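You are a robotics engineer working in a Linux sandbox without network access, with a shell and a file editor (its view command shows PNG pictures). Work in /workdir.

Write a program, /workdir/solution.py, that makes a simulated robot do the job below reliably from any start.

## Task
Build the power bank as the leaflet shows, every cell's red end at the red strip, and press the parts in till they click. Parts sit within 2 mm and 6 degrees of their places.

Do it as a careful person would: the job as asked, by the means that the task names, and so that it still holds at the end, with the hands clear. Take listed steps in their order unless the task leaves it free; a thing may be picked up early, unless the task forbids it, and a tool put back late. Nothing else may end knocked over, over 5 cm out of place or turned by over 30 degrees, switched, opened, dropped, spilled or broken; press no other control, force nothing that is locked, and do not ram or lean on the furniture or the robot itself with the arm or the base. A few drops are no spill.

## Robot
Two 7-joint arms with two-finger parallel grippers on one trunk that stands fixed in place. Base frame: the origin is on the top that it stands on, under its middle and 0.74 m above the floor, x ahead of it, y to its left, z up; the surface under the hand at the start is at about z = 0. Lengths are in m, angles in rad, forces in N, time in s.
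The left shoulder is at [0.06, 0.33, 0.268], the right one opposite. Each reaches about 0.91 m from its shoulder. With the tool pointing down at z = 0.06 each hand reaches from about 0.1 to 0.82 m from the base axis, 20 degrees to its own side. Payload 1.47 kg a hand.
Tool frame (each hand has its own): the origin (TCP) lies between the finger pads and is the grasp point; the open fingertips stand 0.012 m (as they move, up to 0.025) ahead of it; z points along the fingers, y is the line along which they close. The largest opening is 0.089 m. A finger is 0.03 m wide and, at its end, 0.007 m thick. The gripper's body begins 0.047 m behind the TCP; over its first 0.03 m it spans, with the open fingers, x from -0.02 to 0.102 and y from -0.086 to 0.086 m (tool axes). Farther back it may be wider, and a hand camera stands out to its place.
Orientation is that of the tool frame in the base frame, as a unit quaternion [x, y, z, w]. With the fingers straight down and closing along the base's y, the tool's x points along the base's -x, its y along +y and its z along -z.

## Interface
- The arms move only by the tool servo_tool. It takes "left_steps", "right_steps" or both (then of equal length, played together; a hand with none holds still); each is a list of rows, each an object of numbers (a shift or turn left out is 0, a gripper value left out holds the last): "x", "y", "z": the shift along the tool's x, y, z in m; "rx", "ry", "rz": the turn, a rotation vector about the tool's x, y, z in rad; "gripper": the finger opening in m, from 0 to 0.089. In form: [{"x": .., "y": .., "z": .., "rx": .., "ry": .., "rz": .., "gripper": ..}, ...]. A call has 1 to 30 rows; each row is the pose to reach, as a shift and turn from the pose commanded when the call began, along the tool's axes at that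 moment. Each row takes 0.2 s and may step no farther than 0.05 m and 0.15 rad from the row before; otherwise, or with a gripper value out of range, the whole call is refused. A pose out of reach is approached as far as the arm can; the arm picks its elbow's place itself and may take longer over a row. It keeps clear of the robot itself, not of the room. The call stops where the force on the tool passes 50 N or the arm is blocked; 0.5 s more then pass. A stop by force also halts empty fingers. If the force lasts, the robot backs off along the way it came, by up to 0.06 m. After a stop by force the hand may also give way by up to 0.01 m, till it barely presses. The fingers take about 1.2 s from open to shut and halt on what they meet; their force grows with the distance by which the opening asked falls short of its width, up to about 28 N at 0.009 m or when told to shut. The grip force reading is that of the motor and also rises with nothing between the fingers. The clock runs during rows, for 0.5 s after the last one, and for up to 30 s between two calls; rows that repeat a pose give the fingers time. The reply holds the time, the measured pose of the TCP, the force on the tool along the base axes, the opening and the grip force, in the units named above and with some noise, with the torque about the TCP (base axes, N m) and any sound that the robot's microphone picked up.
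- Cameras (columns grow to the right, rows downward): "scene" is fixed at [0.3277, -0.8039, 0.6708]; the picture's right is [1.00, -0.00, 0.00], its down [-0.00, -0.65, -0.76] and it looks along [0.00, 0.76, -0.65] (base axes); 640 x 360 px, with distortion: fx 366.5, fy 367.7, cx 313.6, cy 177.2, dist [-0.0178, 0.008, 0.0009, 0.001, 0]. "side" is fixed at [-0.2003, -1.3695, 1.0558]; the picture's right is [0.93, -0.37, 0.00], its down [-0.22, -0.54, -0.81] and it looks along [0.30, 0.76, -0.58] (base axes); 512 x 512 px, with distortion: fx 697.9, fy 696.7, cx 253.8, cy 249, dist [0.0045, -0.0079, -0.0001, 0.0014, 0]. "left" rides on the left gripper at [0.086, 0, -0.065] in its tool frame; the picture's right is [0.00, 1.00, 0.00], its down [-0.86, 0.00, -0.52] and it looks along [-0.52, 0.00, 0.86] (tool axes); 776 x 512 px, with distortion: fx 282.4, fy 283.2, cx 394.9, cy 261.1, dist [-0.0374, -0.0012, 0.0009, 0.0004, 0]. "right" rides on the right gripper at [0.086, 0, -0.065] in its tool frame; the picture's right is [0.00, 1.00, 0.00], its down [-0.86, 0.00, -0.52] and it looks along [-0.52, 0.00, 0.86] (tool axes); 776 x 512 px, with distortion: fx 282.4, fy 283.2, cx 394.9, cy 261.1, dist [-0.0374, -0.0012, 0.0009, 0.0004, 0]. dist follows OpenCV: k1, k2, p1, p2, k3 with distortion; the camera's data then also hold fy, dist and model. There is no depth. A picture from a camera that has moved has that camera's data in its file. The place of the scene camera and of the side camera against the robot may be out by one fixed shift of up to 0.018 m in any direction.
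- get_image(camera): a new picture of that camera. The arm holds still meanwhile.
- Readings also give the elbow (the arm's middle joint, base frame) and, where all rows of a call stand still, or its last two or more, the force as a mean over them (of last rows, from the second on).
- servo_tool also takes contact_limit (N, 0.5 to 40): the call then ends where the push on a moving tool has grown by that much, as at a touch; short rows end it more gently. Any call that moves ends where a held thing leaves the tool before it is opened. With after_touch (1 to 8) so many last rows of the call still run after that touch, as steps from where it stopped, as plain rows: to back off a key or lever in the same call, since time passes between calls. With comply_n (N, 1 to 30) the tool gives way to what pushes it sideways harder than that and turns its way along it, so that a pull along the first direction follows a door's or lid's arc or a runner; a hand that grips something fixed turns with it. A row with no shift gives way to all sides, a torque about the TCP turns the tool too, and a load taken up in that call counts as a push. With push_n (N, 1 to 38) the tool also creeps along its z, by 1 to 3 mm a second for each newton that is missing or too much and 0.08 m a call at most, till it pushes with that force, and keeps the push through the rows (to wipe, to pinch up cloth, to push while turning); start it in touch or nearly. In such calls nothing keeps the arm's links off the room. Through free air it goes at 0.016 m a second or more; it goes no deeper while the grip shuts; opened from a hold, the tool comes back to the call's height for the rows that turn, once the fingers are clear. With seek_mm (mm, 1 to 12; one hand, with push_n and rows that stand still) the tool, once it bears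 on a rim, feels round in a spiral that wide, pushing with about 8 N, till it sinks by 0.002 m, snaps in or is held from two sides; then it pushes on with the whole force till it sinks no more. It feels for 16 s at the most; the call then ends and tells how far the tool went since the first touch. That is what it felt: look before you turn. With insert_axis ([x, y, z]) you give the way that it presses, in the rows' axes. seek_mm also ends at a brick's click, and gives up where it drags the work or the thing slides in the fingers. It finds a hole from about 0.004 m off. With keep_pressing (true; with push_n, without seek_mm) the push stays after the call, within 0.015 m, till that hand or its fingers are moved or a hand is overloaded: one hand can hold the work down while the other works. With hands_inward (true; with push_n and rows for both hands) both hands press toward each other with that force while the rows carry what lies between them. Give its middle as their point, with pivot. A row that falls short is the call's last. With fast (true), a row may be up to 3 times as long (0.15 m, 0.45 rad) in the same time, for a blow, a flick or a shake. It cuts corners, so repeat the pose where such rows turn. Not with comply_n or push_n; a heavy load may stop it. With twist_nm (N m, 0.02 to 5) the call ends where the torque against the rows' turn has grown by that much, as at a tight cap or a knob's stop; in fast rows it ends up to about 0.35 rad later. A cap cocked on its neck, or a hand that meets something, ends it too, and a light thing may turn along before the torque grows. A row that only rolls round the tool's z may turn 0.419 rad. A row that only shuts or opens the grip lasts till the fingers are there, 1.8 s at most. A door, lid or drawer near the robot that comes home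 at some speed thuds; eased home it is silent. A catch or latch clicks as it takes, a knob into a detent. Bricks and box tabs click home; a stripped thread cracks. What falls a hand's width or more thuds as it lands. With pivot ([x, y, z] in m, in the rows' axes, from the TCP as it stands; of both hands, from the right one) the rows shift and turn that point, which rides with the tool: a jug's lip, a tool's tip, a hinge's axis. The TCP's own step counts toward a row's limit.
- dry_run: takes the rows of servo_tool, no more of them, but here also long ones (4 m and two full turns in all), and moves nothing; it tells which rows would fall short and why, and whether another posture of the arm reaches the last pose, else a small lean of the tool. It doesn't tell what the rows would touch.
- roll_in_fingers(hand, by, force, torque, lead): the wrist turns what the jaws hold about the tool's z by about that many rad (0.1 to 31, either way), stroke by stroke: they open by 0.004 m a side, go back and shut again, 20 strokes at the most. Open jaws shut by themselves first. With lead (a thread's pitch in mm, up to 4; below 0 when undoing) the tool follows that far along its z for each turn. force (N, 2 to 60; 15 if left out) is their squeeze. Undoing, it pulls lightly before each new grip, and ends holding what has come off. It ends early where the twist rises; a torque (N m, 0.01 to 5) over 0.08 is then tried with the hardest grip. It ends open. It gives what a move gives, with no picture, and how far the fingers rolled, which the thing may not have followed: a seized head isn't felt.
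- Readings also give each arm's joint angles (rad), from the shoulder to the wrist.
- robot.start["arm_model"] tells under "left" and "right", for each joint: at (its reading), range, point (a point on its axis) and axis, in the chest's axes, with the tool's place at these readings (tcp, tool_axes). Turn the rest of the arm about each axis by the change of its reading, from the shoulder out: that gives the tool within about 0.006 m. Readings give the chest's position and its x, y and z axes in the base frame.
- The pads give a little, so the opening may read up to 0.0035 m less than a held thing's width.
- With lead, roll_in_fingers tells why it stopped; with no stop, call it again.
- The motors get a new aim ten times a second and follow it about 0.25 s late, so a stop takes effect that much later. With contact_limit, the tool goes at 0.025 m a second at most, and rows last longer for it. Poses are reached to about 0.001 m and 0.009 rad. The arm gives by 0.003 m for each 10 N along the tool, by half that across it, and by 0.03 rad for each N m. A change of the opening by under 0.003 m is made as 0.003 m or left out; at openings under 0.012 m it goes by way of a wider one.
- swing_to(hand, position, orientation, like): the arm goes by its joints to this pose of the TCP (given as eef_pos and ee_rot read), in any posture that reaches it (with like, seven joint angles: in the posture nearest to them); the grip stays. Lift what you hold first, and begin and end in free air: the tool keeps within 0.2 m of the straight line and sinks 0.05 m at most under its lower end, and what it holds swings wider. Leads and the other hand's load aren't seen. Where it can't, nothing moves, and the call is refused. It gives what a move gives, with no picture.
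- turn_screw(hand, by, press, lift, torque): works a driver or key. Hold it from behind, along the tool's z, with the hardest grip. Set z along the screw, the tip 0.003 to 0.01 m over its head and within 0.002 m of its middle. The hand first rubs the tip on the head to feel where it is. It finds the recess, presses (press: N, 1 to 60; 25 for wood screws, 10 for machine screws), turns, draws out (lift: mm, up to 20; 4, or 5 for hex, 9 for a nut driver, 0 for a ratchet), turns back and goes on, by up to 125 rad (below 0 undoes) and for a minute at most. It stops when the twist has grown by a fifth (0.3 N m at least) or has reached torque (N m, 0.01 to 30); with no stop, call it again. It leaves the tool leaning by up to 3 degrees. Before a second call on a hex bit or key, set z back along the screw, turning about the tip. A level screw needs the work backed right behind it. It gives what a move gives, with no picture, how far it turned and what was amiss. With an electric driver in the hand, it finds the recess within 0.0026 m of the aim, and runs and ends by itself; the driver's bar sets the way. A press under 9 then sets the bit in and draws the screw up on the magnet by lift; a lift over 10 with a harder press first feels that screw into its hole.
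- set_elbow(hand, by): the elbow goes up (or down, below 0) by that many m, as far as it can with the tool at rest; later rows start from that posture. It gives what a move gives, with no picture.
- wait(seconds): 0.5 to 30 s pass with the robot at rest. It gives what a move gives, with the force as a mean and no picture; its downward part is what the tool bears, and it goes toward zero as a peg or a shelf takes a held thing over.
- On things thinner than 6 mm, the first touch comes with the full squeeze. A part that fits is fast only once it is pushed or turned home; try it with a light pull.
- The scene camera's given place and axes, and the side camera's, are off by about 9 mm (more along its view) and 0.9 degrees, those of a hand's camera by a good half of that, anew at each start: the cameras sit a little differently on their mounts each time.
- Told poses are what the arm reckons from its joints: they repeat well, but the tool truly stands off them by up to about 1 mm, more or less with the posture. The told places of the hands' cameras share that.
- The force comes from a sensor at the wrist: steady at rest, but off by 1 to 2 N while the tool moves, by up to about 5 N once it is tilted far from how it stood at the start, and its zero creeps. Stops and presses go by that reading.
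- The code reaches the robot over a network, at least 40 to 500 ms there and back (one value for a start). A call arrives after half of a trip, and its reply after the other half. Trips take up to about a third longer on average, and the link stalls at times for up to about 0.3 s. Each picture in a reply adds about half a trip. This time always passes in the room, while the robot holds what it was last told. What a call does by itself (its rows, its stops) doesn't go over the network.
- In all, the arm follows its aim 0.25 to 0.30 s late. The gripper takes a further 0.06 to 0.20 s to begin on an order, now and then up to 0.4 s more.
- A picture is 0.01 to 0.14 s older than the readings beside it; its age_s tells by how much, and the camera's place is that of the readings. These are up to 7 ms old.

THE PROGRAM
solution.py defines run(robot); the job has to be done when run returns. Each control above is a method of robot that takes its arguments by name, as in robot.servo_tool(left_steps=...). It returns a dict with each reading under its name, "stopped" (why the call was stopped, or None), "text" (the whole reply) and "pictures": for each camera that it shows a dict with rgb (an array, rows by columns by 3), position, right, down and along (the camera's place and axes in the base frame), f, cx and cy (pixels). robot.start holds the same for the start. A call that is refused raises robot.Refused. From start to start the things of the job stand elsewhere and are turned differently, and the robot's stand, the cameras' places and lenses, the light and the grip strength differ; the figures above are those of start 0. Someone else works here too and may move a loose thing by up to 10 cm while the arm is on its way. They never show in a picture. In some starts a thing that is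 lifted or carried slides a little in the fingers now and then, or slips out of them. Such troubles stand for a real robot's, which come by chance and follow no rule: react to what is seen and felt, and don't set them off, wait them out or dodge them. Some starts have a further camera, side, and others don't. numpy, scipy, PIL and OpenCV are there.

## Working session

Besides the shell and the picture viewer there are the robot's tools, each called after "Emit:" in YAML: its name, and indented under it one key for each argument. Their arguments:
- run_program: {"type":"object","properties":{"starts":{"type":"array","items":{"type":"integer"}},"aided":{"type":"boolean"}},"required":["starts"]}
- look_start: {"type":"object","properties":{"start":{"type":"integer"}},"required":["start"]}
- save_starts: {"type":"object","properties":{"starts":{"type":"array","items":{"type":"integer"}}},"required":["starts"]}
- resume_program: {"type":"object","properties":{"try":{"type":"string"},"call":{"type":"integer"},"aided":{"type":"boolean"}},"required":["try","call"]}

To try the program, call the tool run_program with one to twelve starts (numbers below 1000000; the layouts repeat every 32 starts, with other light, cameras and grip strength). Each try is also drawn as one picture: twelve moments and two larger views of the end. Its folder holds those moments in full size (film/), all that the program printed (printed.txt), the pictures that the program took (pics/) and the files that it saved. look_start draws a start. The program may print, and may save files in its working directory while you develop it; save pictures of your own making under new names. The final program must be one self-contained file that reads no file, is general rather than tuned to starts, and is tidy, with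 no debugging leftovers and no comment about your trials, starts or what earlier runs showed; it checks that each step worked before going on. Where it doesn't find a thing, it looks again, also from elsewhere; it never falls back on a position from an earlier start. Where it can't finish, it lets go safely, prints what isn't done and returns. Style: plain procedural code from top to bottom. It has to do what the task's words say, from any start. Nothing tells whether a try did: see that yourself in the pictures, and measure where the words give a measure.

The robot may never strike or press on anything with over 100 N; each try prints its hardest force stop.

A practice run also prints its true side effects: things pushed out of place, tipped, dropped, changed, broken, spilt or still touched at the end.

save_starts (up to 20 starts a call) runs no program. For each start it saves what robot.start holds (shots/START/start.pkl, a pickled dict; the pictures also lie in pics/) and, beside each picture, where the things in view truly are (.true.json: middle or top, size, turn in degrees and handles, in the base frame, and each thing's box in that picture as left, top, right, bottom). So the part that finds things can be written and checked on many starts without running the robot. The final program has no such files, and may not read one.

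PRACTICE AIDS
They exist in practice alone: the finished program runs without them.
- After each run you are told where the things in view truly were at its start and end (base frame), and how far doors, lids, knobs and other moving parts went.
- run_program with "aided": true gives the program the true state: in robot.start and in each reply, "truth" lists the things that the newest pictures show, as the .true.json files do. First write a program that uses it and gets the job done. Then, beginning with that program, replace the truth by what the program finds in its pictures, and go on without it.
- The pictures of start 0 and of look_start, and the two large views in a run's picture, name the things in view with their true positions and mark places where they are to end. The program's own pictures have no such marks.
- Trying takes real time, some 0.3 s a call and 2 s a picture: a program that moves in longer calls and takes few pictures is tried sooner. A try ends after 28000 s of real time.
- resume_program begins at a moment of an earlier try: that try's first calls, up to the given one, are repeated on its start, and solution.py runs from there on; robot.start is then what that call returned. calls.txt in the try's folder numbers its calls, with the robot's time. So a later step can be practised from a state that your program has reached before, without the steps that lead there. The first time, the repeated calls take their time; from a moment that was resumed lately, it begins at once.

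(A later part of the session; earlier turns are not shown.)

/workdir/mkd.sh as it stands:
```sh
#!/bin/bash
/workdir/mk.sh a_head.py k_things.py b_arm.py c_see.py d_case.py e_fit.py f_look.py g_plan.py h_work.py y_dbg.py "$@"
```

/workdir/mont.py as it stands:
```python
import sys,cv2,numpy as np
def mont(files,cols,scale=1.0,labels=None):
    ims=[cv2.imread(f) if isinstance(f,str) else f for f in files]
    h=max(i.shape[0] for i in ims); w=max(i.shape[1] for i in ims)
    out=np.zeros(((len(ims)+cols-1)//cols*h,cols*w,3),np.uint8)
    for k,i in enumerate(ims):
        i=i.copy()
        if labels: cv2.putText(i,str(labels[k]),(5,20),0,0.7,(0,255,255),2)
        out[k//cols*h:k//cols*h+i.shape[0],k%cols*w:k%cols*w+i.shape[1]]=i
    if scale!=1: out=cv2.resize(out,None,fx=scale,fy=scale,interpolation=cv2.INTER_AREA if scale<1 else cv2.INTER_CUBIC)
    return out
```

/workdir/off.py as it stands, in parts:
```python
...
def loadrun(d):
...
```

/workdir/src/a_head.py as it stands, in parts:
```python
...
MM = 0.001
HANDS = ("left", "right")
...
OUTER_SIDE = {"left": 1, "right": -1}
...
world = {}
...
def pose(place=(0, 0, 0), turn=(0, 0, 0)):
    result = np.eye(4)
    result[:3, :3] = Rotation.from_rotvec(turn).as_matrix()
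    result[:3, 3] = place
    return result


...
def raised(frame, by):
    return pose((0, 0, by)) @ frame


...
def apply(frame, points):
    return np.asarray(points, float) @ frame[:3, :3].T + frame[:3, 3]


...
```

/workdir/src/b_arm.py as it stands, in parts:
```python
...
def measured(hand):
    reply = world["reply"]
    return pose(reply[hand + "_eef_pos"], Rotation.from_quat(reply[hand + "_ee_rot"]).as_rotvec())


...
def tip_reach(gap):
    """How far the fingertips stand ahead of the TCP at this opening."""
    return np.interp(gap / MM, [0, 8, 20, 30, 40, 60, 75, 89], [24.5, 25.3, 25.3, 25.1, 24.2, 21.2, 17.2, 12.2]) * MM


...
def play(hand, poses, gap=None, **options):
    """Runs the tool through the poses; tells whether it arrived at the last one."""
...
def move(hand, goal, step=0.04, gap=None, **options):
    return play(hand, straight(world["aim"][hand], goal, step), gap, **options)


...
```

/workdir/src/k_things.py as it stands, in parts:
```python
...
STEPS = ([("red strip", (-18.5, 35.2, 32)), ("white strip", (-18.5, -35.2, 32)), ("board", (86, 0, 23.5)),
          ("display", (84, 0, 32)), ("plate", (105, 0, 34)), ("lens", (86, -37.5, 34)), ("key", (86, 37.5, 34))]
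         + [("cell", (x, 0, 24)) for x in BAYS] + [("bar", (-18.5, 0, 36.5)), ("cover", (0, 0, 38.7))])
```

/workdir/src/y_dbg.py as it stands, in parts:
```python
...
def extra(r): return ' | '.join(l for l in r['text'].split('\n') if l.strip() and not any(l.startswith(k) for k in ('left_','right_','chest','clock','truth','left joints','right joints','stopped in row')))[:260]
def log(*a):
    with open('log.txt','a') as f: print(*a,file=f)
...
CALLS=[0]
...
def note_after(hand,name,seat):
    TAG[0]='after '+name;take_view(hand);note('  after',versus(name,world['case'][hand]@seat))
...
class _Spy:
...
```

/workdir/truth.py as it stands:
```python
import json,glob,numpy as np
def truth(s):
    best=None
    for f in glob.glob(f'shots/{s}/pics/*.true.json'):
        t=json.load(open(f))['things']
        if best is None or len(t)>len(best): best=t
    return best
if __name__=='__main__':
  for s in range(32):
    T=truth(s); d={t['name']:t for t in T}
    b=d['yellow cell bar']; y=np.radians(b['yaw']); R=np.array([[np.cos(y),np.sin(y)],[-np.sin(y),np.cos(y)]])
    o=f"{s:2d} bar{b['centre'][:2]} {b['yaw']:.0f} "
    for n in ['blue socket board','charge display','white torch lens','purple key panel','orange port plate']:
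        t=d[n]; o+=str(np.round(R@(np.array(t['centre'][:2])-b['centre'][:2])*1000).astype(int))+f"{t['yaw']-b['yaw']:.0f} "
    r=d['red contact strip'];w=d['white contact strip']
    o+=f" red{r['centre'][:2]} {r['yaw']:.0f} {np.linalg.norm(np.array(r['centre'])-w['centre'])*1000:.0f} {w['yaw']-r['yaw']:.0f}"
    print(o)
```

Emit:
run_program:
  starts: [0,9,23,30]
  aided: true

```text
start 0: the program ran to its end; ended at 324 s after 159 calls; force stops 0; side effects: none; picture: runs/024_start0/film.png
truly, at the start (base frame, m): red contact strip middle [0.443, 0.28, 0.013], turned -90.0 degrees; white contact strip middle [0.403, 0.28, 0.013], turned -90.0 degrees; orange port plate middle [0.27, -0.45, 0.014], turned -78.0 degrees; white torch lens middle [0.242, -0.349, 0.014], turned -78.0 degrees; purple key panel middle [0.253, -0.4, 0.014], turned -78.0 degrees; green round cell middle [0.161, 0.461, 0.009], turned 31.0 degrees; green round cell middle [0.171, 0.411, 0.009], turned 131.0 degrees; green round cell middle [0.336, 0.346, 0.013], turned -10.0 degrees; green round cell middle [0.364, 0.321, 0.013], turned 15.0 degrees; green round cell middle [0.285, 0.263, 0.014], turned 90.0 degrees; green round cell middle [0.285, 0.229, 0.014], turned -90.0 degrees; green round cell middle [0.285, 0.195, 0.014], turned 90.0 degrees; green round cell middle [0.275, 0.142, 0.013], turned -104.0 degrees; blue socket board middle [0.22, -0.246, 0.02], turned -78.0 degrees; charge display middle [0.232, -0.3, 0.014], turned -78.0 degrees; yellow cell bar middle [0.302, -0.331, 0.016], turned -78.0 degrees
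truly, at the end (base frame, m): red contact strip middle [0.355, -0.001, 0.024], turned -90.0 degrees; white contact strip middle [0.285, -0.001, 0.024], turned -90.0 degrees; orange port plate middle [0.27, -0.45, 0.014], turned -78.0 degrees; white torch lens middle [0.242, -0.349, 0.014], turned -78.0 degrees; purple key panel middle [0.253, -0.4, 0.014], turned -78.0 degrees; green round cell middle [0.161, 0.461, 0.009], turned 31.0 degrees; green round cell middle [0.171, 0.411, 0.009], turned 131.0 degrees; green round cell middle [0.336, 0.346, 0.013], turned -10.0 degrees; green round cell middle [0.364, 0.321, 0.013], turned 15.0 degrees; green round cell middle [0.285, 0.263, 0.014], turned 90.0 degrees; green round cell middle [0.285, 0.229, 0.014], turned -90.0 degrees; green round cell middle [0.285, 0.195, 0.014], turned 90.0 degrees; green round cell middle [0.275, 0.141, 0.013], turned -104.0 degrees; blue socket board middle [0.32, -0.106, 0.021], turned -90.0 degrees; charge display middle [0.32, -0.104, 0.029], turned -89.0 degrees; yellow cell bar middle [0.303, -0.331, 0.016], turned -78.0 degrees
Not done: the display and the steps after it.

start 9: the program ran to its end; ended at 1151 s after 604 calls; force stops 0; side effects: none; picture: runs/024_start9/film.png
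truly, at the start (base frame, m): red contact strip middle [0.311, 0.076, 0.013], turned -89.0 degrees; white contact strip middle [0.271, 0.075, 0.013], turned -89.0 degrees; orange port plate middle [0.251, -0.634, 0.014], turned -101.0 degrees; white torch lens middle [0.264, -0.529, 0.014], turned -101.0 degrees; purple key panel middle [0.254, -0.58, 0.014], turned -101.0 degrees; green round cell middle [0.206, 0.24, 0.011], turned -165.0 degrees; green round cell middle [0.114, 0.185, 0.014], turned -119.0 degrees; green round cell middle [0.152, 0.123, 0.014], turned -89.0 degrees; green round cell middle [0.153, 0.089, 0.014], turned -89.0 degrees; green round cell middle [0.154, 0.055, 0.014], turned 91.0 degrees; green round cell middle [0.181, 0.003, 0.014], turned -97.0 degrees; green round cell middle [0.101, -0.056, 0.013], turned 132.0 degrees; green round cell middle [0.211, -0.104, 0.009], turned 113.0 degrees; blue socket board middle [0.285, -0.426, 0.02], turned -101.0 degrees; charge display middle [0.274, -0.48, 0.014], turned -101.0 degrees; yellow cell bar middle [0.327, -0.536, 0.016], turned -101.0 degrees
truly, at the end (base frame, m): red contact strip middle [0.355, -0.202, 0.024], turned -90.0 degrees; white contact strip middle [0.285, -0.202, 0.024], turned -90.0 degrees; orange port plate middle [0.32, -0.325, 0.025], turned -90.0 degrees; white torch lens middle [0.282, -0.306, 0.025], turned -90.0 degrees; purple key panel middle [0.358, -0.306, 0.025], turned -90.0 degrees; green round cell middle [0.32, -0.255, 0.024], turned -90.0 degrees; green round cell middle [0.32, -0.277, 0.024], turned -90.0 degrees; green round cell middle [0.32, -0.234, 0.024], turned -90.0 degrees; green round cell middle [0.32, -0.191, 0.024], turned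 -90.0 degrees; green round cell middle [0.32, -0.17, 0.024], turned -90.0 degrees; green round cell middle [0.32, -0.127, 0.024], turned -90.0 degrees; green round cell middle [0.32, -0.148, 0.024], turned -90.0 degrees; green round cell middle [0.32, -0.213, 0.024], turned 90.0 degrees; blue socket board middle [0.32, -0.306, 0.021], turned -90.0 degrees; charge display middle [0.32, -0.304, 0.028], turned -90.0 degrees; yellow cell bar middle [0.32, -0.201, 0.035], turned -90.0 degrees

start 23: the program ran to its end; ended at 541 s after 218 calls; force stops 0; side effects: none; picture: runs/024_start23/film.png
truly, at the start (base frame, m): red contact strip middle [0.422, 0.038, 0.013], turned -90.0 degrees; white contact strip middle [0.382, 0.038, 0.013], turned -90.0 degrees; orange port plate middle [0.167, -0.751, 0.014], turned -60.0 degrees; white torch lens middle [0.108, -0.663, 0.014], turned -60.0 degrees; purple key panel middle [0.134, -0.708, 0.014], turned -60.0 degrees; green round cell middle [0.273, 0.232, 0.009], turned 0.0 degrees; green round cell middle [0.264, 0.123, 0.014], turned 90.0 degrees; green round cell middle [0.119, 0.113, 0.009], turned 29.0 degrees; green round cell middle [0.11, 0.051, 0.009], turned -177.0 degrees; green round cell middle [0.312, 0.025, 0.013], turned 99.0 degrees; green round cell middle [0.264, -0.013, 0.014], turned -90.0 degrees; green round cell middle [0.256, -0.067, 0.015], turned 69.0 degrees; green round cell middle [0.046, -0.186, 0.009], turned -41.0 degrees; blue socket board middle [0.055, -0.573, 0.02], turned -60.0 degrees; charge display middle [0.083, -0.62, 0.014], turned -60.0 degrees; yellow cell bar middle [0.16, -0.627, 0.016], turned -60.0 degrees
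truly, at the end (base frame, m): red contact strip middle [0.305, -0.252, 0.024], turned -90.0 degrees; white contact strip middle [0.235, -0.252, 0.024], turned -90.0 degrees; orange port plate middle [0.167, -0.751, 0.014], turned -60.0 degrees; white torch lens middle [0.108, -0.663, 0.014], turned -60.0 degrees; purple key panel middle [0.134, -0.708, 0.014], turned -60.0 degrees; green round cell middle [0.273, 0.232, 0.009], turned 0.0 degrees; green round cell middle [0.264, 0.123, 0.014], turned 90.0 degrees; green round cell middle [0.119, 0.113, 0.009], turned 29.0 degrees; green round cell middle [0.11, 0.051, 0.009], turned -177.0 degrees; green round cell middle [0.312, 0.025, 0.013], turned 99.0 degrees; green round cell middle [0.264, -0.013, 0.014], turned -90.0 degrees; green round cell middle [0.256, -0.067, 0.015], turned 69.0 degrees; green round cell middle [0.046, -0.186, 0.009], turned -41.0 degrees; blue socket board middle [0.27, -0.356, 0.021], turned -90.0 degrees; charge display middle [0.281, -0.406, 0.011], turned 180.0 degrees; yellow cell bar middle [0.16, -0.627, 0.016], turned -60.0 degrees
Not done: the display and the steps after it.

start 30: the program ran to its end; ended at 412 s after 194 calls; force stops 0; side effects: none; picture: runs/024_start30/film.png
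truly, at the start (base frame, m): red contact strip middle [0.474, 0.243, 0.013], turned -81.0 degrees; white contact strip middle [0.435, 0.236, 0.013], turned -81.0 degrees; orange port plate middle [0.188, -0.539, 0.014], turned -96.0 degrees; white torch lens middle [0.192, -0.434, 0.014], turned -96.0 degrees; purple key panel middle [0.186, -0.485, 0.014], turned -96.0 degrees; green round cell middle [0.185, 0.304, 0.009], turned 21.0 degrees; green round cell middle [0.284, 0.366, 0.013], turned 0.0 degrees; green round cell middle [0.31, 0.267, 0.014], turned -81.0 degrees; green round cell middle [0.315, 0.234, 0.014], turned -81.0 degrees; green round cell middle [0.161, 0.252, 0.009], turned -54.0 degrees; green round cell middle [0.242, 0.144, 0.011], turned -84.0 degrees; green round cell middle [0.153, -0.02, 0.009], turned -135.0 degrees; green round cell middle [0.391, 0.09, 0.013], turned -2.0 degrees; blue socket board middle [0.202, -0.329, 0.02], turned -96.0 degrees; charge display middle [0.197, -0.384, 0.014], turned -96.0 degrees; yellow cell bar middle [0.255, -0.435, 0.016], turned -96.0 degrees
truly, at the end (base frame, m): red contact strip middle [0.355, -0.102, 0.024], turned -90.0 degrees; white contact strip middle [0.285, -0.101, 0.024], turned -90.0 degrees; orange port plate middle [0.188, -0.539, 0.014], turned -96.0 degrees; white torch lens middle [0.192, -0.434, 0.014], turned -96.0 degrees; purple key panel middle [0.186, -0.485, 0.014], turned -96.0 degrees; green round cell middle [0.185, 0.304, 0.009], turned 21.0 degrees; green round cell middle [0.284, 0.366, 0.013], turned -1.0 degrees; green round cell middle [0.309, 0.267, 0.014], turned -81.0 degrees; green round cell middle [0.315, 0.234, 0.014], turned -81.0 degrees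; green round cell middle [0.161, 0.252, 0.009], turned -54.0 degrees; green round cell middle [0.242, 0.144, 0.011], turned -85.0 degrees; green round cell middle [0.153, -0.02, 0.009], turned -135.0 degrees; green round cell middle [0.391, 0.09, 0.013], turned -2.0 degrees; blue socket board middle [0.32, -0.206, 0.021], turned -90.0 degrees; charge display middle [0.32, -0.204, 0.029], turned -89.0 degrees; yellow cell bar middle [0.255, -0.435, 0.016], turned -96.0 degrees
Not done: the display and the steps after it.
```

```bash
cd /workdir; for s in 0 23 30; do echo == $s; cut -c1-190 runs/024_start$s/notes.txt; done
```

```text
== 0
case right [20, 19, 18, 19, 18] [320.8 -19.9 -90.3]
case left [19, 18, 13, 17, 18] [318.  -20.9 -90.1]
plan red strip call 43 t104 left cost 0.7 w 4 p0  [442. 280.  21.] r385 tw1.7 lean 0.00 0.00
  close 0.035 [442.3 279.1  20.1] 90 s1.00 true [ 0.9 -0.7  1.4] 0 tilt 0;
plan red strip call 47 t132 left cost 0.2 w 4 p0  [442.3 279.1  20.1] r386 tw1.7 lean 0.00 0.00
  case 14 [0.2 0.5 0.1 0. ] view 20
  held [-0.2 -0.7 -0.1  0.   0.1 -0. ] s1.00 op 4.0 true [-0.8  0.7  1.1] 0 tilt 2
  in [0. 0.] above 0.4 [ 0.1  0.4  4.8 -0.1] call 59
  press red strip True proud 0.1 then -0.2 F 10 clicks 0
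  after true [-0.6  1.3  0.5] 0 tilt 0
plan white strip call 68 t165 left cost 0.6 w 4 p0  [402. 280.  21.] r346 tw1.7 lean 0.00 0.00
  close 0.035 [402.1 279.1  20.4] 90 s1.00 true [ 0.9 -0.9  1.1] 0 tilt 0;
plan white strip call 73 t172 left cost 0.2 w 4 p0  [402.1 279.1  20.4] r346 tw1.7 lean 0.00 0.00
  case 14 [-0.  -0.   0.1 -0.1] view 24
  held [-0.3 -0.4 -0.1  0.  -0.   0.1] s0.89 op 4.0 true [-1.2  1.  -0.1] 0 tilt 1
  in [0. 0.] above 0.1 [-0.4  0.4  4.9  0.1] call 85
  press white strip True proud -0.1 then -0.6 F 10 clicks 0
  after true [-0.4  1.7  0.5] 0 tilt 0
plan board call 94 t206 right cost 1.6 w 39 p1  [ 221.  -244.5   22.5] r183 tw-1.8 lean 0.00 0.00
  close 0.035 [ 221.1 -245.7   23.2] -78 s1.00 true [ 0.1 -1.1  1. ] 0 tilt 0;
plan board call 103 t234 right cost 0.4 w 39 p1  [ 221.1 -245.7   23.2] r182 tw-1.9 lean 0.00 0.00
  case 1 [-0.3  0.7  0.   0. ] view 28
  held [ 0.4  0.3 -0.7  0.   0.4  0. ] s1.00 op 39.3 true [ 0.6 -0.6  0. ] 0 tilt 0
  in [0. 0.] above 9.0 [ 0.1  0.5  9.5 -0.2] call 115
  in [0.  0.7] above 1.0 [ 0.2  0.4  1.5 -0.2] call 118
  press board True proud 1.0 then -0.5 F 22 clicks 1
  after true [ 0.1 -0.4  1.8] 0 tilt 0
plan display call 128 t274 right cost 0.7 w 28 p1  [ 234.5 -298.5   18. ] r177 tw-1.5 lean 0.00 0.00
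  close 0.035 [ 232.5 -299.3   17.5] -79 s0.97 true [ 0.6 -0.7  0.5] 1 tilt 0;
plan display call 133 t281 right cost 0.4 w 28 p1  [ 232.5 -299.3   17.5] r175 tw-1.5 lean 0.00 0.00
  case 1 [-0.2  0.5  0.   0. ] view 32
  held [ 0.7 -0.4 -7.5  0.   0.2  0.1] s0.38 op 27.9 true [ 1.  -0.9  0.6] 0 tilt 1
  in [0. 0.] above 0.2 [-0.6 -0.   0.7  0.2] call 145
  press display True proud 1.1 then 0.7 F 30 clicks 0
  after true [ 0.1 -0.4  1. ] 1 tilt 0
== 23
case right [18, 19, 18, 17, 19] [ 269.7 -270.2  -89.9]
!! 36 left left hand out of reach, approached as far as the arm can: row 15 (row 15: the arm would meet the other arm; short by 0.003 m and 0.105 rad) None
case left [19, 18, 15, 18, 18] [ 270.7 -270.6  -90.4]
plan red strip call 43 t100 right cost 1.1 w 4 p0  [422.  36.  21.] r515 tw-2.4 lean 0.00 0.00
  close 0.035 [421.5  36.6  20. ] 90 s1.00 true [ 1.4 -0.5  1.5] 0 tilt 0;
plan red strip call 50 t147 right cost 0.4 w 4 p0  [421.5  36.6  20. ] r515 tw-2.4 lean 0.00 0.00
  case 14 [-0.3 -0.2 -0.  -0. ] view 20
  held [ 0.1 -0.5 -0.3  0.  -0.  -0. ] s0.94 op 3.9 true [0.4 0.7 0.5] -0 tilt 1
  in [0. 0.] above 6.7 [-0.7  0.2 11.   0. ] call 62
  in [0.  0.7] above 0.2 [ 0.4  0.8  4.5 -0.1] call 65
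  press red strip True proud 0.0 then -0.4 F 10 clicks 0
  after true [0.7 1.3 0.5] -0 tilt 0
plan white strip call 74 t183 left cost 2.0 w 4 p0  [382.  36.  21.] r436 tw-0.8 lean 0.00 0.00
  close 0.035 [382.4  37.5  20.3] 90 s1.00 true [0.5 0.4 1.2] 0 tilt 0;
plan white strip call 80 t199 left cost 1.2 w 4 p0  [382.4  37.5  20.3] r435 tw-0.8 lean 0.00 0.00
  case 15 [-0.3  0.   0.1  0. ] view 24
  held [ 0.5  0.8  0.3 -0.   0.1 -0.4] s0.78 op 3.9 true [0.  0.7 1.3] -0 tilt 3
  in [0. 0.] above -0.4 [-0.3 -0.4  4.   0. ] call 92
  press white strip True proud -0.3 then -0.5 F 10 clicks 0
  after true [ 0.5 -0.6  0.5] 0 tilt 0
plan board call 101 t231 right cost 1.2 w 39 p-1  [  56.  -574.5   22.5] r244 tw0.6 lean 0.00 0.00
  close 0.035 [  54.5 -573.3   22.5] -60 s1.00 true [0.  0.6 1.8] -0 tilt 0;
plan board call 110 t258 right cost 0.4 w 39 p-1  [  54.5 -573.3   22.5] r242 tw0.6 lean 0.00 0.00
  case 2 [ 0.4 -0.1 -0.   0.1] view 28
  held [ 0.2 -0.8  0.1 -0.   0.4 -0. ] s0.96 op 39.4 true [-0.2 -0.6  0.9] 0 tilt 1
  in [0. 0.] above 1.1 [-0.   0.3  1.6 -0. ] call 123
  press board True proud 1.0 then -0.2 F 14 clicks 1
  after true [-0.2  0.4  1.8] -0 tilt 0
plan display call 132 t300 right cost 0.9 w 28 p-1  [  86. -621.   18.] r293 tw0.4 lean 0.00 0.00
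  close 0.035 [  82.3 -621.2   18.1] -60 s0.97 true [-0.7  1.2 -0.1] -0 tilt 0;
plan display call 137 t315 right cost 0.4 w 28 p-1  [  82.3 -621.2   18.1] r293 tw0.5 lean 0.00 0.00
!! 146 right  stopped in row 17 (right hand): the held thing left the tool; the commanded pose is now the measured one
  lost 0.0
plan display None
plan display call 163 t369 right cost 14.9 w 28 p-1  [111.5  94.5  18. ] r428 tw0.6 lean 0.00 0.00
  close 0.035 [111.5  89.   15.7] 123 s0.23 true [-506.8  129.9   -0.8] 57 tilt 35;
  close 0.13 [111.5  89.   15.7] 123 s0.23 true [-506.8  129.9   -0.8] 57 tilt 35;
plan display None
plan display call 186 t430 right cost 14.9 w 28 p-1  [111.5  94.5  18. ] r428 tw0.6 lean 0.00 0.00
  close 0.035 [111.4  88.9  18.5] 126 s0.22 true [-500.7  151.7   -3.5] 54 tilt 35;
  close 0.13 [111.4  88.9  18.5] 126 s0.22 true [-500.7  151.7   -3.5] 54 tilt 35;
plan display None
plan display call 209 t496 right cost 14.9 w 28 p-1  [113.  93.  18.] r427 tw0.6 lean 0.00 0.00
  close 0.035 [112.5  87.2  18.6] 121 s0.20 true [-509.5  110.    -3.6] 59 tilt 35;
  close 0.13 [112.5  87.2  18.6] 121 s0.20 true [-509.5  110.    -3.6] 59 tilt 35;
plan display None
== 30
case right [19, 18, 18, 19, 18] [ 320.5 -120.1  -89.8]
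case left [20, 18, 17, 18, 19] [ 318.4 -119.3  -89.5]
plan red strip call 43 t112 left cost 1.1 w 4 p0  [472. 246.  21.] r420 tw-1.2 lean 0.00 0.00
  close 0.035 [472.6 242.4  20. ] 100 s1.00 true [ 0.4 -1.5  1.5] -1 tilt 0;
plan red strip call 47 t143 left cost 0.4 w 4 p0  [472.6 242.4  20. ] r422 tw-1.2 lean 0.00 0.00
  case 14 [ 0.7  0.1  0.1 -0. ] view 20
  held [-0.8 -0.3  0.1  0.   0.1  0.3] s1.00 op 4.0 true [0.1 1.5 0.7] 0 tilt 1
  in [0. 0.] above 0.1 [-0.1  0.6  4.7  0.1] call 59
  press red strip True proud 0.4 then 0.0 F 10 clicks 0
  after true [0.8 1.5 0.5] -1 tilt 0
plan white strip call 68 t181 left cost 0.7 w 4 p0  [434. 234.  21.] r386 tw-1.2 lean 0.00 0.00
  close 0.035 [432.9 236.2  20.3] 100 s1.00 true [-0.6 -2.   1.2] -1 tilt 0;
plan white strip call 73 t190 left cost 0.2 w 4 p0  [432.9 236.2  20.3] r385 tw-1.2 lean 0.00 0.00
  case 15 [-0.7 -0.1 -0.   0. ] view 24
  held [-0.5 -0.7  0.4  0.   0.2  0.3] s0.91 op 4.0 true [0.5 0.7 1. ] 0 tilt 2
  in [0. 0.] above 0.3 [-0.2  0.4  5.1 -0.2] call 85
  press white strip True proud 0.1 then -0.1 F 10 clicks 0
  after true [0.9 1.9 0.5] -1 tilt 0
plan board call 94 t227 right cost 3.8 w 39 p-1  [ 203.  -330.    22.5] r143 tw1.4 lean 0.00 0.00
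  close 0.035 [ 202.4 -329.3   22.2] -96 s1.00 true [-0.2 -0.5  2. ] -0 tilt 0;
plan board call 103 t256 right cost 2.6 w 39 p-1  [ 202.4 -329.3   22.2] r143 tw1.5 lean 0.00 0.00
  no reach
plan board call 104 t256 right cost 3.8 w 39 p-1  [ 202.4 -329.3   22.2] r143 tw1.4 lean -0.14 0.02
  close 0.035 [ 202.8 -329.1   22.7] -96 s1.00 true [-0.1 -0.8  1.6] -0 tilt 0;
plan board call 108 t261 right cost 3.8 w 39 p-1  [ 202.8 -329.1   22.7] r143 tw1.4 lean -0.14 0.02
  no reach
plan board call 109 t261 right cost 5.1 w 39 p-1  [ 202.8 -329.1   22.7] r143 tw1.4 lean -0.40 0.07
  close 0.035 [ 202.4 -330.1   22.4] -95 s1.00 true [-1.  -0.5  1.9] -1 tilt 0;
plan board call 113 t267 right cost 5.2 w 39 p-1  [ 202.4 -330.1   22.4] r142 tw1.4 lean -0.40 0.07
  no reach
plan board call 114 t267 right cost 11.7 w 28 p-1 FETCH [ 202.4 -330.1   22.4] r142 tw-0.1 lean 0.03 0.28
  close 0.035 [ 202.4 -329.    22.6] -96 s0.85 true [ 0.1 -0.4  1.7] -0 tilt 0;
plan board call 118 t276 right cost 11.2 w 28 p-1 FETCH [ 202.4 -329.    22.6] r142 tw-0.1 lean 0.03 0.28
plan board call 130 t302 right cost 0.7 w 39 p-1  [ 207.8 -107.8   11.4] r266 tw2.1 lean 0.00 0.00
  close 0.035 [ 208.2 -108.1    8.3] -3 s1.00 true [-0.2  0.1  2. ] -1 tilt 0;
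plan board call 134 t310 right cost 0.2 w 39 p-1  [ 208.2 -108.1    8.3] r266 tw2.1 lean 0.00 0.00
  case 12 [ 0.2 -0.6 -0.2  0. ] view 36
  held [-0.1  0.3  0.3  0.  -0.2 -0.1] s1.00 op 39.2 true [-0.5  0.2  1.7] -0 tilt 0
  in [0. 0.] above 0.8 [ 0.   0.   1.3 -0. ] call 147
  press board True proud 1.0 then -0.3 F 14 clicks 1
  after true [-0.3 -0.3  1.8] -0 tilt 0
plan display call 156 t349 right cost 3.0 w 28 p-1  [ 200. -384.   18.] r150 tw1.9 lean 0.00 0.00
  close 0.035 [ 197.3 -383.9   18.3] -96 s0.97 true [ 0.1 -0.3 -0.3] -0 tilt 0;
plan display call 161 t358 right cost 2.9 w 28 p-1  [ 197.3 -383.9   18.3] r148 tw1.9 lean 0.00 0.00
  no reach
plan display call 162 t358 right cost 3.9 w 28 p-1  [ 197.3 -383.9   18.3] r148 tw1.9 lean 0.13 0.04
  close 0.035 [ 197.2 -383.9   17.7] -96 s0.96 true [ 0.1 -0.2  0.3] -0 tilt 0;
plan display call 166 t365 right cost 3.8 w 28 p-1  [ 197.2 -383.9   17.7] r148 tw1.9 lean 0.38 0.13
  close 0.035 [ 197.  -383.8   18.3] -96 s0.98 true [ 0.2  0.  -0.3] -0 tilt 0;
plan display call 171 t372 right cost 3.8 w 28 p-1  [ 197.  -383.8   18.3] r147 tw1.9 lean 0.38 0.14
  case 18 [-0.2  0.1 -0.1  0. ] view 44
  held [-0.4  0.6  0.2  0.   0.2  0. ] s0.63 op 28.0 true [-0.4 -0.5 -0.1] 1 tilt 2
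  in [0. 0.] above 0.9 [-0.1 -0.2  1.4  0.1] call 183
!! 187 right right hand out of reach, approached as far as the arm can: row 4 (row 4: joint 1, 5 at its end (1 is at the shoulder); short by 0.003 m and 0.087 rad) None
!! 189 right right hand out of reach, approached as far as the arm can: row 1 (row 1: joint 1, 5 at its end (1 is at the shoulder); short by 0.011 m and 0.052 rad) None
!! 190 right right hand out of reach, approached as far as the arm can: row 4 (row 4: joint 1, 5 at its end (1 is at the shoulder); short by 0.004 m and 0.017 rad) None
  press display True proud 30.0 then 30.0 F 0 clicks 0
!! 191 right right hand out of reach, approached as far as the arm can: row 1 (row 1: joint 1, 5 at its end (1 is at the shoulder); short by 0.009 m and 0.052 rad) None
  after true [-0.1 -0.4  1. ] 1 tilt 0
!! 194 right right hand out of reach, approached as far as the arm can: row 9 (row 9: joint 3, 5 at its end (1 is at the shoulder); short by 0.011 m and 0.052 rad) None
```

```bash
cd /workdir; cat show.py off.py; cut -c1-170 runs/024_start9/notes.txt | grep -v '^plan' | head -60
```

```text
from off import *
# show.py run cols half k view[:x,y,z]...   crops round the fingertips (or round a case point)
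d=glob.glob('runs/%s*'%sys.argv[1])[0];V=loadrun(d);cols,half,k=int(sys.argv[2]),int(sys.argv[3]),float(sys.argv[4]);ims=[];lab=[]
for a in sys.argv[5:]:
    n,_,w=a.partition(':');v=V[int(n)]
    P=v['tool']@pose((0,0,.03)) if not w else v['plan']['part'][1] if w=='p' else v['case'][v['hand']]@pose(np.array(eval(w))*MM)
    im,_=crop(v,P,half,k,255);im=np.clip((im/255.)**.7*235,0,255).astype(np.uint8);ims.append(im);lab.append(n+' '+v['tag'])
cv2.imwrite('v/m1.png',mont(ims,cols,1,lab))
import glob,json,re,os,sys,time,pickle
for f in ('a_head','k_things','b_arm','c_see','d_case','e_fit','f_look','g_plan','h_work'):
    if os.path.exists(f'/workdir/src/{f}.py'): exec(open(f'/workdir/src/{f}.py').read())
from mont import mont
from truth import truth
np.set_printoptions(precision=1,suppress=True,linewidth=220)
NOM=np.eye(4);_a=np.radians(31.0)
def load(f,gap=.0888):
    p=json.load(open(f[:-4]+'.json'));hand='left' if 'left' in os.path.basename(f) else 'right'
    told=np.eye(4);told[:3]=np.column_stack([p[k] for k in ('right','down','along','position')])
    return dict(hand=hand,rgb=cv2.imread(f)[:,:,::-1].copy(),told=told,tool=told@inverse(NOM),gap=gap,focal=np.array([p['f'],p['fy']]),centre=np.array([p['cx'],p['cy']]),dist=np.array(p['dist'],float),file=f)
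_s=pickle.load(open('/workdir/shots/7/start.pkl','rb'));_p=_s['pictures']['right']
_t=np.eye(4);_t[:3]=np.column_stack([_p[k] for k in ('right','down','along','position')])
NOM=inverse(pose(_s['right_eef_pos'],Rotation.from_quat(_s['right_ee_rot']).as_rotvec()))@_t
def pics(d): return [f for f in sorted(glob.glob(d+'/pics/*t.png')) if '000_' not in f]
def bgr(v): return np.ascontiguousarray(v['rgb'][...,::-1])
NAMES={'red c':'red strip','white c':'white strip','blue':'board','charge':'display','orange':'plate','white t':'lens','purple':'key','green':'cell','yellow':'bar'}
def tposes(T):
    out=[]
    for t in T or []:
        n=[v for k,v in NAMES.items() if t['name'].startswith(k)]
        if n: out.append((n[0],flat(*t['centre'][:2],t['centre'][2] if n[0]=='cell' else THINGS[n[0]]['heights'][0]*MM,np.radians(t['yaw']))))
    return out
def loadrun(d):
    V=pickle.load(open(d+'/views.pkl','rb'));F=pics(d)
    for v,f in zip(V,F): v['rgb']=cv2.imread(f)[:,:,::-1].copy();v['file']=f
    V=V[:len(F)]
    world['mount']={h:np.zeros(6) for h in HANDS}
    world['table colour']={h:table_colour([v for v in V[:8] if v['hand']==h]) for h in HANDS}
    for v in V: world['mount'][v['hand']]=v['mount']
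    if d in DATA:
        if not os.path.exists(d+'/cal.pkl'):
            jig=find('jig',V[:8],(.28,0),(.2,.5))[0];C={}
            for h in HANDS:
                W=[v for v in V[8:18] if v['hand']==h]
                c=max((fit_case(W[0],fit_case(W[0],flat(*jig[:2,3],0,yaw_of(jig)+t),.014)[0],.003) for t in (0,np.pi)),key=lambda f:len(f[1]))[0]
                C[h]=calibrate(h,[(v,*fit_case(v,c,.003)[1:]) for v in W],c)
            pickle.dump((world['mount'],C),open(d+'/cal.pkl','wb'))
        world['mount'],world['case']=pickle.load(open(d+'/cal.pkl','rb'))
    return V
DATA=['runs/018_start26']+sorted(glob.glob('runs/019_*'))
def crop(v,P,half=50,k=3,gain=150):
    u=project(v,P[:3,3]).round().astype(int);i=np.clip(colours_of(v)*gain,0,255).astype(np.uint8)[...,::-1]
    i=cv2.copyMakeBorder(i,300,300,300,300,0)[300+u[1]-half:300+u[1]+half,300+u[0]-half:300+u[0]+half]
    return cv2.resize(i,None,fx=k,fy=k,interpolation=cv2.INTER_CUBIC),lambda p:(p-u+half+.5)*k-.5
LAST={}
def note_fit(name,seen,targets,P): LAST.update(seen=seen,targets=targets,P=P)
def drawfit(i,half=60,k=3,centre=None):
    v,_,_,pts,ac=LAST['seen'][i];t,sharp=LAST['targets'][i];P=LAST['P']
    im,f=crop(v,P if centre is None else centre,half,k);im=np.ascontiguousarray(im);px=project(v,apply(P,pts));e=t-(px*ac).sum(1)
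    for p,a,ee,s in zip(px,ac,e,sharp):
        cv2.circle(im,tuple((f(p)*16).astype(int)),20,(0,255,0) if s and abs(ee)<1.3 else (0,0,255),-1,cv2.LINE_AA,4)
    return im
SC=[]
def note_score(n,s,P): SC.append(s)
case right [19, 18, 17, 18, 18] [ 321.  -220.   -89.6]
case left [17, 18, 17, 17, 19] [ 320.2 -219.   -90. ]
  close 0.035 [312.   76.5  20.5] 92 s1.00 true [-0.5  1.   1. ] -1 tilt 0;
  case 14 [ 0.6  0.4 -0.2 -0. ] view 20
  held [ 0.6  0.7 -0.  -0.   0.1  0.2] s1.00 op 4.0 true [ 0.8 -0.4  0.6] -0 tilt 1
  in [0. 0.] above 9.7 [-0.2  0.2 14.5  0.1] call 62
  in [0.  0.7] above -0.2 [ 0.1 -0.4  4.6  0.1] call 65
  press red strip True proud 0.2 then -0.3 F 10 clicks 0
  after true [-0.8 -1.5  0.5] -0 tilt 0
  close 0.035 [271.9  75.5  20.4] 92 s1.00 true [-0.5  0.9  1.1] -1 tilt 0;
  case 16 [-1.  -0.1  0.2 -0. ] view 24
  held [-0.1  0.   1.1 -0.  -0.7  0.3] s0.95 op 4.0 true [ 0.3 -1.   0.6] 1 tilt 0
  in [0. 0.] above 0.1 [-0.1 -0.2  5.7 -0. ] call 91
  press white strip True proud 0.3 then -0.1 F 10 clicks 0
  after true [ 0.7 -1.   0.5] -0 tilt 0
  close 0.035 [ 285.4 -427.    21.8] -101 s1.00 true [-0.9 -0.6  2.4] -0 tilt 0;
  case 12 [ 0.4 -0.3  0.1  0. ] view 28
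  held [-0.   0.5  0.8  0.  -0.2  0. ] s1.00 op 39.2 true [-0.3 -1.   2. ] -0 tilt 0
  in [0. 0.] above 1.1 [ 0.  -0.   1.6 -0.2] call 117
  press board True proud 1.4 then 0.0 F 22 clicks 1
  after true [ 0.  -1.6  1.8] -0 tilt 0
  close 0.035 [ 275.1 -481.1   17.3] -101 s0.97 true [-0.9 -1.3  0.7] -0 tilt 0;
  case 12 [-0.  -0.3  0.  -0. ] view 32
  held [ 0.   0.8  1.3 -0.   0.2  0. ] s0.59 op 28.4 true [-0.5 -0.3  1.6] -1 tilt 2
  in [0. 0.] above 0.0 [-0.  -0.   0.5  0.1] call 144
  press display True proud 1.7 then 0.0 F 22 clicks 1
  after true [ 0.1 -1.2  0. ] -0 tilt 0
  close 0.035 [ 251.4 -634.5   21.8] 79 s1.00 true [0.4 0.5 1.7] -0 tilt 0;
!! 167 right  stopped in row 3 (right hand): the held thing left the tool; the commanded pose is now the measured one
  lost 0.0
  close 0.035 [ 251.5 -634.3   21.5] 80 s1.00 true [0.2 0.6 2. ] 0 tilt 0;
  case 7 [-0.5 -0.3 -0.7 -0.1] view 46
  held [ 0.3 -0.1  0.5  0.3  0.  -0.1] s1.00 op 2.8 true [ 0.7 -0.1  2.2] -0 tilt 0
  in [0. 0.] above -0.2 [ 0.4 -0.   4.8 -0.1] call 201
  press plate True proud 0.3 then -0.1 F 10 clicks 0
  after true [ 0.5 -0.8  0.5] -0 tilt 0
  close 0.035 [ 265.1 -529.2   23.4] 79 s1.00 true [-0.   1.1  0.1] -0 tilt 0;
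  case 12 [ 0.2 -0.2 -0.1  0.1] view 50
  held [-0.  -0.  -0.1  0.   0.  -0. ] s0.43 op 4.0 true [ 0.5 -0.   0.1] -0 tilt 1
  in [0. 0.] above -0.6 [-0.1 -0.2  1.8 -0. ] call 229
  press lens True proud -0.1 then -0.4 F 10 clicks 0
  after true [ 1.1 -1.2  0.5] -0 tilt 0
  close 0.035 [ 254.9 -580.3   22.5] 79 s1.00 true [0.2 1.  1. ] 0 tilt 0;
  case 11 [ 1.1  0.3 -0.4  0.1] view 54
  held [-0.   0.  -0.2 -0.   0.   0. ] s0.38 op 4.0 true [0.3 0.1 0.4] -0 tilt 0
  in [0. 0.] above 0.1 [-0.6  0.2  3.  -0.1] call 254
  press key True proud 0.0 then -0.4 F 10 clicks 0
  after true [-0.5 -0.7  0.5] -0 tilt 0
  close 0.035 [181.    2.7  12.9] -97 s1.00 true [-0.3 -0.1  1.1] 1 tilt ;
  case 8 [-0.9  0.4 -0.  -0.2] view 58
  held [ 0.2 -0.3 -0.6 -0.1  0.   0.5] s0.82 op 65.2 true [ 0.3 -0.   0.3] 2 tilt 
  in [0. 0.] above 0.1 [-0.3  0.1 13.   0.3] call 280
  press cell True proud 0.3 then -0.0 F 14 clicks 1
  after true [ 0.1 -0.5 -0. ] -0 tilt 
  close 0.035 [100.9 -55.8  11.9] 132 s1.00 true [-0.2  0.1  1.1] -1 tilt ;
  case 5 [-0.1  0.8  0.1  0. ] view 62
  held [ 0.1  0.   0.8  0.   0.  -0.1] s0.91 op 65.2 true [ 0.8 -0.7  0.2] -1 tilt 
  in [0. 0.] above -0.4 [-0.2  0.1 13.2 -0.2] call 310
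  press cell True proud 0.3 then -0.1 F 14 clicks 1
  after true [ 0.8 -1.3  0. ] -0 tilt 
```

```bash
cd /workdir; export OMP_NUM_THREADS=1; python3 show.py 024_start0 3 60 4 29:86,0,25 30:p 31:p 32 33:86,0,30 28; grep -A12 'view 32' runs/024_start0/log.txt | cut -c1-200 | head -30
```

```text
 view 32 right display
  case 1 [-0.2  0.5  0.   0. ] view 32
  held [ 0.7 -0.4 -7.5  0.   0.2  0.1] s0.38 op 27.9 true [ 1.  -0.9  0.6] 0 tilt 1
 mv 143 r t297 at [ 320.9 -105.3  110.4] miss [ 0.5 -0.3  0.4 -0.  -2.8  2.2] F [ 0.6 -0.5 -0.3] op 27.9   
 mv 144 r t298 at [ 320.  -104.7   69.4] miss [-0.4  0.3  0.5 -0.  -2.8  3.6] F [ 0.6 -0.4  0. ] op 27.9   
 mv 145 r t301 at [ 320.3 -104.4   53.6] miss [-0.1  0.6  0.2 -0.  -2.8  3.6] F [ 0.8 -0.5 -0.1] op 27.9 {'contact_limit': 4}  
  in [0. 0.] above 0.2 [-0.6 -0.   0.7  0.2] call 145
 mv 146 r t302 at [ 320.4 -104.5   53.5] miss [0.  0.4 0.1 1.4 4.8 2.9] F [ 0.6 -0.2 -0.1] op 34.9   
 mv 147 r t303 at [ 320.3 -105.3   81.2] miss [-0.1 -0.5  0.3  1.1  3.8  0.9] F [ 0.5  0.  -0.2] op 34.9   
 mv 148 r t304 at [ 320.2 -105.3   91.7] miss [-0.1 -0.4  0.2  0.9  0.2  0.7] F [ 0.8 -0.3 -0.1] op 34.9   
 mv 149 r t306 at [ 320.3 -104.    91.1] miss [-0.1 -0.1 -0.4  1.4  4.2  2.2] F [ 0.6 -0.2  0. ] op 34.9   
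 mv 150 r t307 at [ 320.3 -104.    91.1] miss [-0.1 -0.1 -0.3  1.1  3.4  1.7] F [ 0.6 -0.3  0. ] op 0.0   
 mv 151 r t308 at [ 320.5 -103.6   68.5] miss [0.1 0.3 0.  1.4 4.2 2.2] F [ 0.7 -0.2  0.1] op 0.0   
 mv 152 r t311 at [ 320.3 -104.    57.6] miss [-0.1 -0.1  6.1  1.4  4.2  2.2] F [ 0.5 -0.8  0.7] op 0.0 {'contact_limit': 3} STOP 
```

View /workdir/v/m1.png

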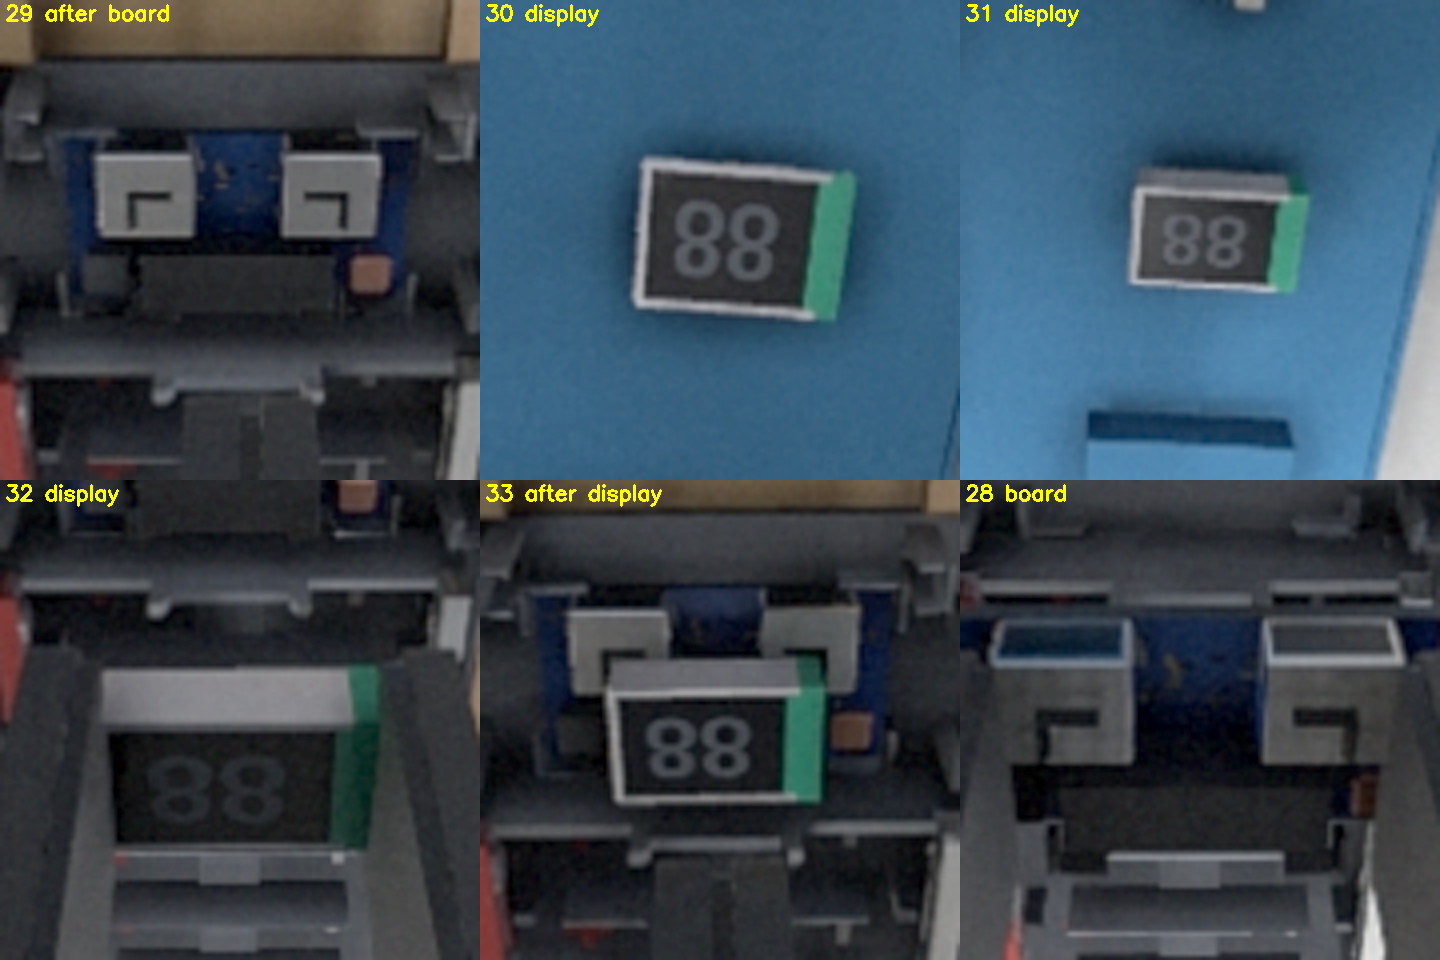

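```bash
cd /workdir; grep -A20 'view 32' runs/024_start0/log.txt | cut -c1-260 | tail -9;  grep -A20 'view 32' runs/024_start9/log.txt | cut -c1-260 | tail -10; grep -h 'press' runs/024_start9/notes.txt; ls runs/024_start0; tail -12 runs/024_start0/calls.txt | cut -c1-250
```

```text
 mv 152 r t311 at [ 320.3 -104.    57.6] miss [-0.1 -0.1  6.1  1.4  4.2  2.2] F [ 0.5 -0.8  0.7] op 0.0 {'contact_limit': 3} STOP 
 mv 153 r t312 at [ 320.5 -103.8   57.4] miss [ 0.1  0.1 -0.2  4.   0.6  1.7] F [-1.8 -3.5 13.9] op 0.0 {'push_n': 14}  
 mv 154 r t314 at [ 320.5 -103.7   57.3] miss [ 0.1  0.2 -0.3  3.2  0.4  1.4] F [-3.2 -5.1 21.6] op 0.0 {'push_n': 22}  
 mv 155 r t315 at [ 320.5 -103.6   57.2] miss [ 0.1  0.2 -0.3  4.   1.8  1.1] F [-4.6 -7.  29.8] op 0.0 {'push_n': 30}  
  press display True proud 1.1 then 0.7 F 30 clicks 0
 mv 156 r t316 at [ 320.1 -103.9   98.5] miss [ -0.3  -0.  -11.5   1.4  -4.2  -6.3] F [ 0.7 -0.1 -0.2] op 0.0   
 view 33 right after display
  after true [ 0.1 -0.4  1. ] 1 tilt 0
 mv 158 r t318 at [ 320.1 -103.6  109.6] miss [-0.2  0.3 -0.4  1.1 -3.4 -5.1] F [ 0.9 -0.2 -0.5] op 0.0   
 mv 150 r t314 at [ 320.6 -303.9   68.5] miss [-0.6  0.   0.  -1.4 -1.4  2.4] F [-0.2 -0.3  0.5] op 0.0   
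 mv 151 r t316 at [ 321.8 -303.8   58.2] miss [ 0.6  0.1  6.7  1.4 -1.4  2.4] F [ 0.1 -0.5  0.4] op 0.0 {'contact_limit': 3} STOP 
 mv 152 r t318 at [ 321.9 -303.9   57.7] miss [ 0.6  0.  -0.5 -0.3 -2.5  1.9] F [-5.3 -0.8 15.9] op 0.0 {'push_n': 14}  
 mv 153 r t319 at [ 321.6 -304.    56.5] miss [ 0.2 -0.1 -1.6 -1.6  2.2  1.6] F [-10.   -1.9  24.2] op 0.0 {'push_n': 22}  heard: snap
  press display True proud 1.7 then 0.0 F 22 clicks 1
 mv 154 r t321 at [ 320.5 -303.9  102.4] miss [-0.7  0.  -7.6  0.  -5.7  2.4] F [ 0. -1.  0.] op 0.0   
 view 33 right after display
  after true [ 0.1 -1.2  0. ] -0 tilt 0
plan plate call 155 t321 right cost 0.9 w 3 p0  [ 254. -634.   23.] r361 tw0.8 lean 0.00 0.00
 mv 156 r t322 at [ 320.7 -303.9  110.1] miss [-0.4  0.   0.1 -1.4 -3.1  1.9] F [0.1 0.1 0.2] op 0.0   
  press red strip True proud 0.2 then -0.3 F 10 clicks 0
  press white strip True proud 0.3 then -0.1 F 10 clicks 0
  press board True proud 1.4 then 0.0 F 22 clicks 1
  press display True proud 1.7 then 0.0 F 22 clicks 1
  press plate True proud 0.3 then -0.1 F 10 clicks 0
  press lens True proud -0.1 then -0.4 F 10 clicks 0
  press key True proud 0.0 then -0.4 F 10 clicks 0
  press cell True proud 0.3 then -0.0 F 14 clicks 1
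  press cell True proud 0.3 then -0.1 F 14 clicks 1
  press cell True proud 0.2 then -0.2 F 14 clicks 1
  press cell True proud 0.5 then 0.0 F 14 clicks 1
  press cell True proud 0.2 then -0.1 F 14 clicks 1
  press cell True proud 0.5 then 0.0 F 14 clicks 1
  press cell True proud 0.4 then 0.1 F 14 clicks 1
  press cell True proud 0.4 then 0.0 F 14 clicks 1
  press bar True proud 1.5 then -0.4 F 22 clicks 1
  press cover True proud 1.3 then -0.1 F 22 clicks 1
calls.txt
film
film.png
log.txt
notes.txt
pics
printed.txt
solution.py
views.pkl
148 304.4 s servo_tool
149 305.5 s servo_tool
150 307.1 s servo_tool
151 308.3 s servo_tool
152 310.7 s servo_tool
153 312.1 s servo_tool
154 313.6 s servo_tool
155 315.0 s servo_tool
156 316.4 s servo_tool
157 316.7 s get_image
158 317.8 s servo_tool
159 323.9 s servo_tool
```

```bash
cd /workdir; cat > mkres.py <<'E'
from off import *
import base64
# mkres.py run call : state as of the last view at or before that call
d=glob.glob('runs/%s*'%sys.argv[1])[0];call=int(sys.argv[2]);V=loadrun(d);W=[v for v in V if v['call']<=call];v=W[-1]
post={h:0 for h in HANDS}
for l in open(d+'/log.txt'):
    m=re.match(r' swing (\d+) (\w) t\d+ (\[.*?\])',l)
    if m and int(m[1])<=call:
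        h='left' if m[2]=='l' else 'right';q=eval(m[3]);post[h]=0 if abs(q[2])<1.2 else int(np.sign(q[2]*-OUTER_SIDE[h]))
S={'mount':{h:[w for w in W if w['hand']==h][-1]['mount'] for h in HANDS},'table colour':world['table colour'],'case':v['case'],'built':v['built'],'loose':v['loose'],'posture':post,
   'parked':{h:h!=v['hand'] for h in HANDS},'front':v['case']['left'][0,3]+.08,'jig':('jig',raised(v['case']['left'],.013))}
for h in HANDS:
    if not S['mount'][h].any(): S['mount'][h]=world['mount'][h]
def plain(x):
    if isinstance(x,np.ndarray): return ('ARR',x.tolist(),str(x.dtype))
    if isinstance(x,dict): return {k:plain(y) for k,y in x.items()}
    if isinstance(x,(list,tuple)): return type(x)(plain(y) for y in x)
    if isinstance(x,np.generic): return x.item()
    return x
open('src/t_res.py','w').write('''
inf=np.inf
def unplain(x):
    if isinstance(x,tuple) and len(x)==3 and isinstance(x[0],str) and x[0]=='ARR': return np.array(x[1],x[2])
    if isinstance(x,dict): return {k:unplain(y) for k,y in x.items()}
    if isinstance(x,(list,tuple)): return type(x)(unplain(y) for y in x)
    return x
STATE=unplain(%r)
PLAN=unplain(%r)
def resume(robot):
    CALLS[0]=%d
    world.update(STATE,robot=_Spy(robot),reply=robot.start,clicks=0,aim={})
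    for h in HANDS: world['aim'][h]=measured(h)
'''%(plain(S),plain(v['plan']),call))
print(post,v['tag'],len(v['built']))
E
export OMP_NUM_THREADS=1; python3 mkres.py 024_start0 158
cat > src/t_x.py <<'E'
def run(robot):
    resume(robot);hand='right';seat=pose(np.multiply(STEPS[3][1],MM))
    top=apply(world['case'][hand]@seat,(0,0,tip_reach(0)))
    tool=world['aim'][hand].copy();tool[:3,3]=top
    for sh in ((0,0,0),(0,0.006,0),(0,-.006,0)):
        t=tool@pose(sh)
        move(hand,raised(t,.012),.015);move(hand,raised(t,-.005),.002,contact_limit=3)
        for f in (14,25,38):
            play(hand,[world['aim'][hand]]*4,push_n=f);r=world['reply']
            print(sh,f,(measured(hand)[:3,3]-t[:3,3])*1000,r['right_wrist_force'],r['right_ft_torque'],extra(r))
            if world['clicks']: break
        move(hand,raised(t,.012),.015)
        if world['clicks']: break
    if not world['clicks']:
        move(hand,raised(tool,-.005),.002,contact_limit=3)
        play(hand,[world['aim'][hand]]*3,push_n=25,seek_mm=2);print(extra(world['reply']),world['reply']['text'][-500:])
    move(hand,raised(tool,.05),.015);note_after(hand,'display',seat)
E
./mkd.sh t_res.py t_x.py
```

```text
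{'left': 0, 'right': 1} after display 3
1129 ../solution.py
```

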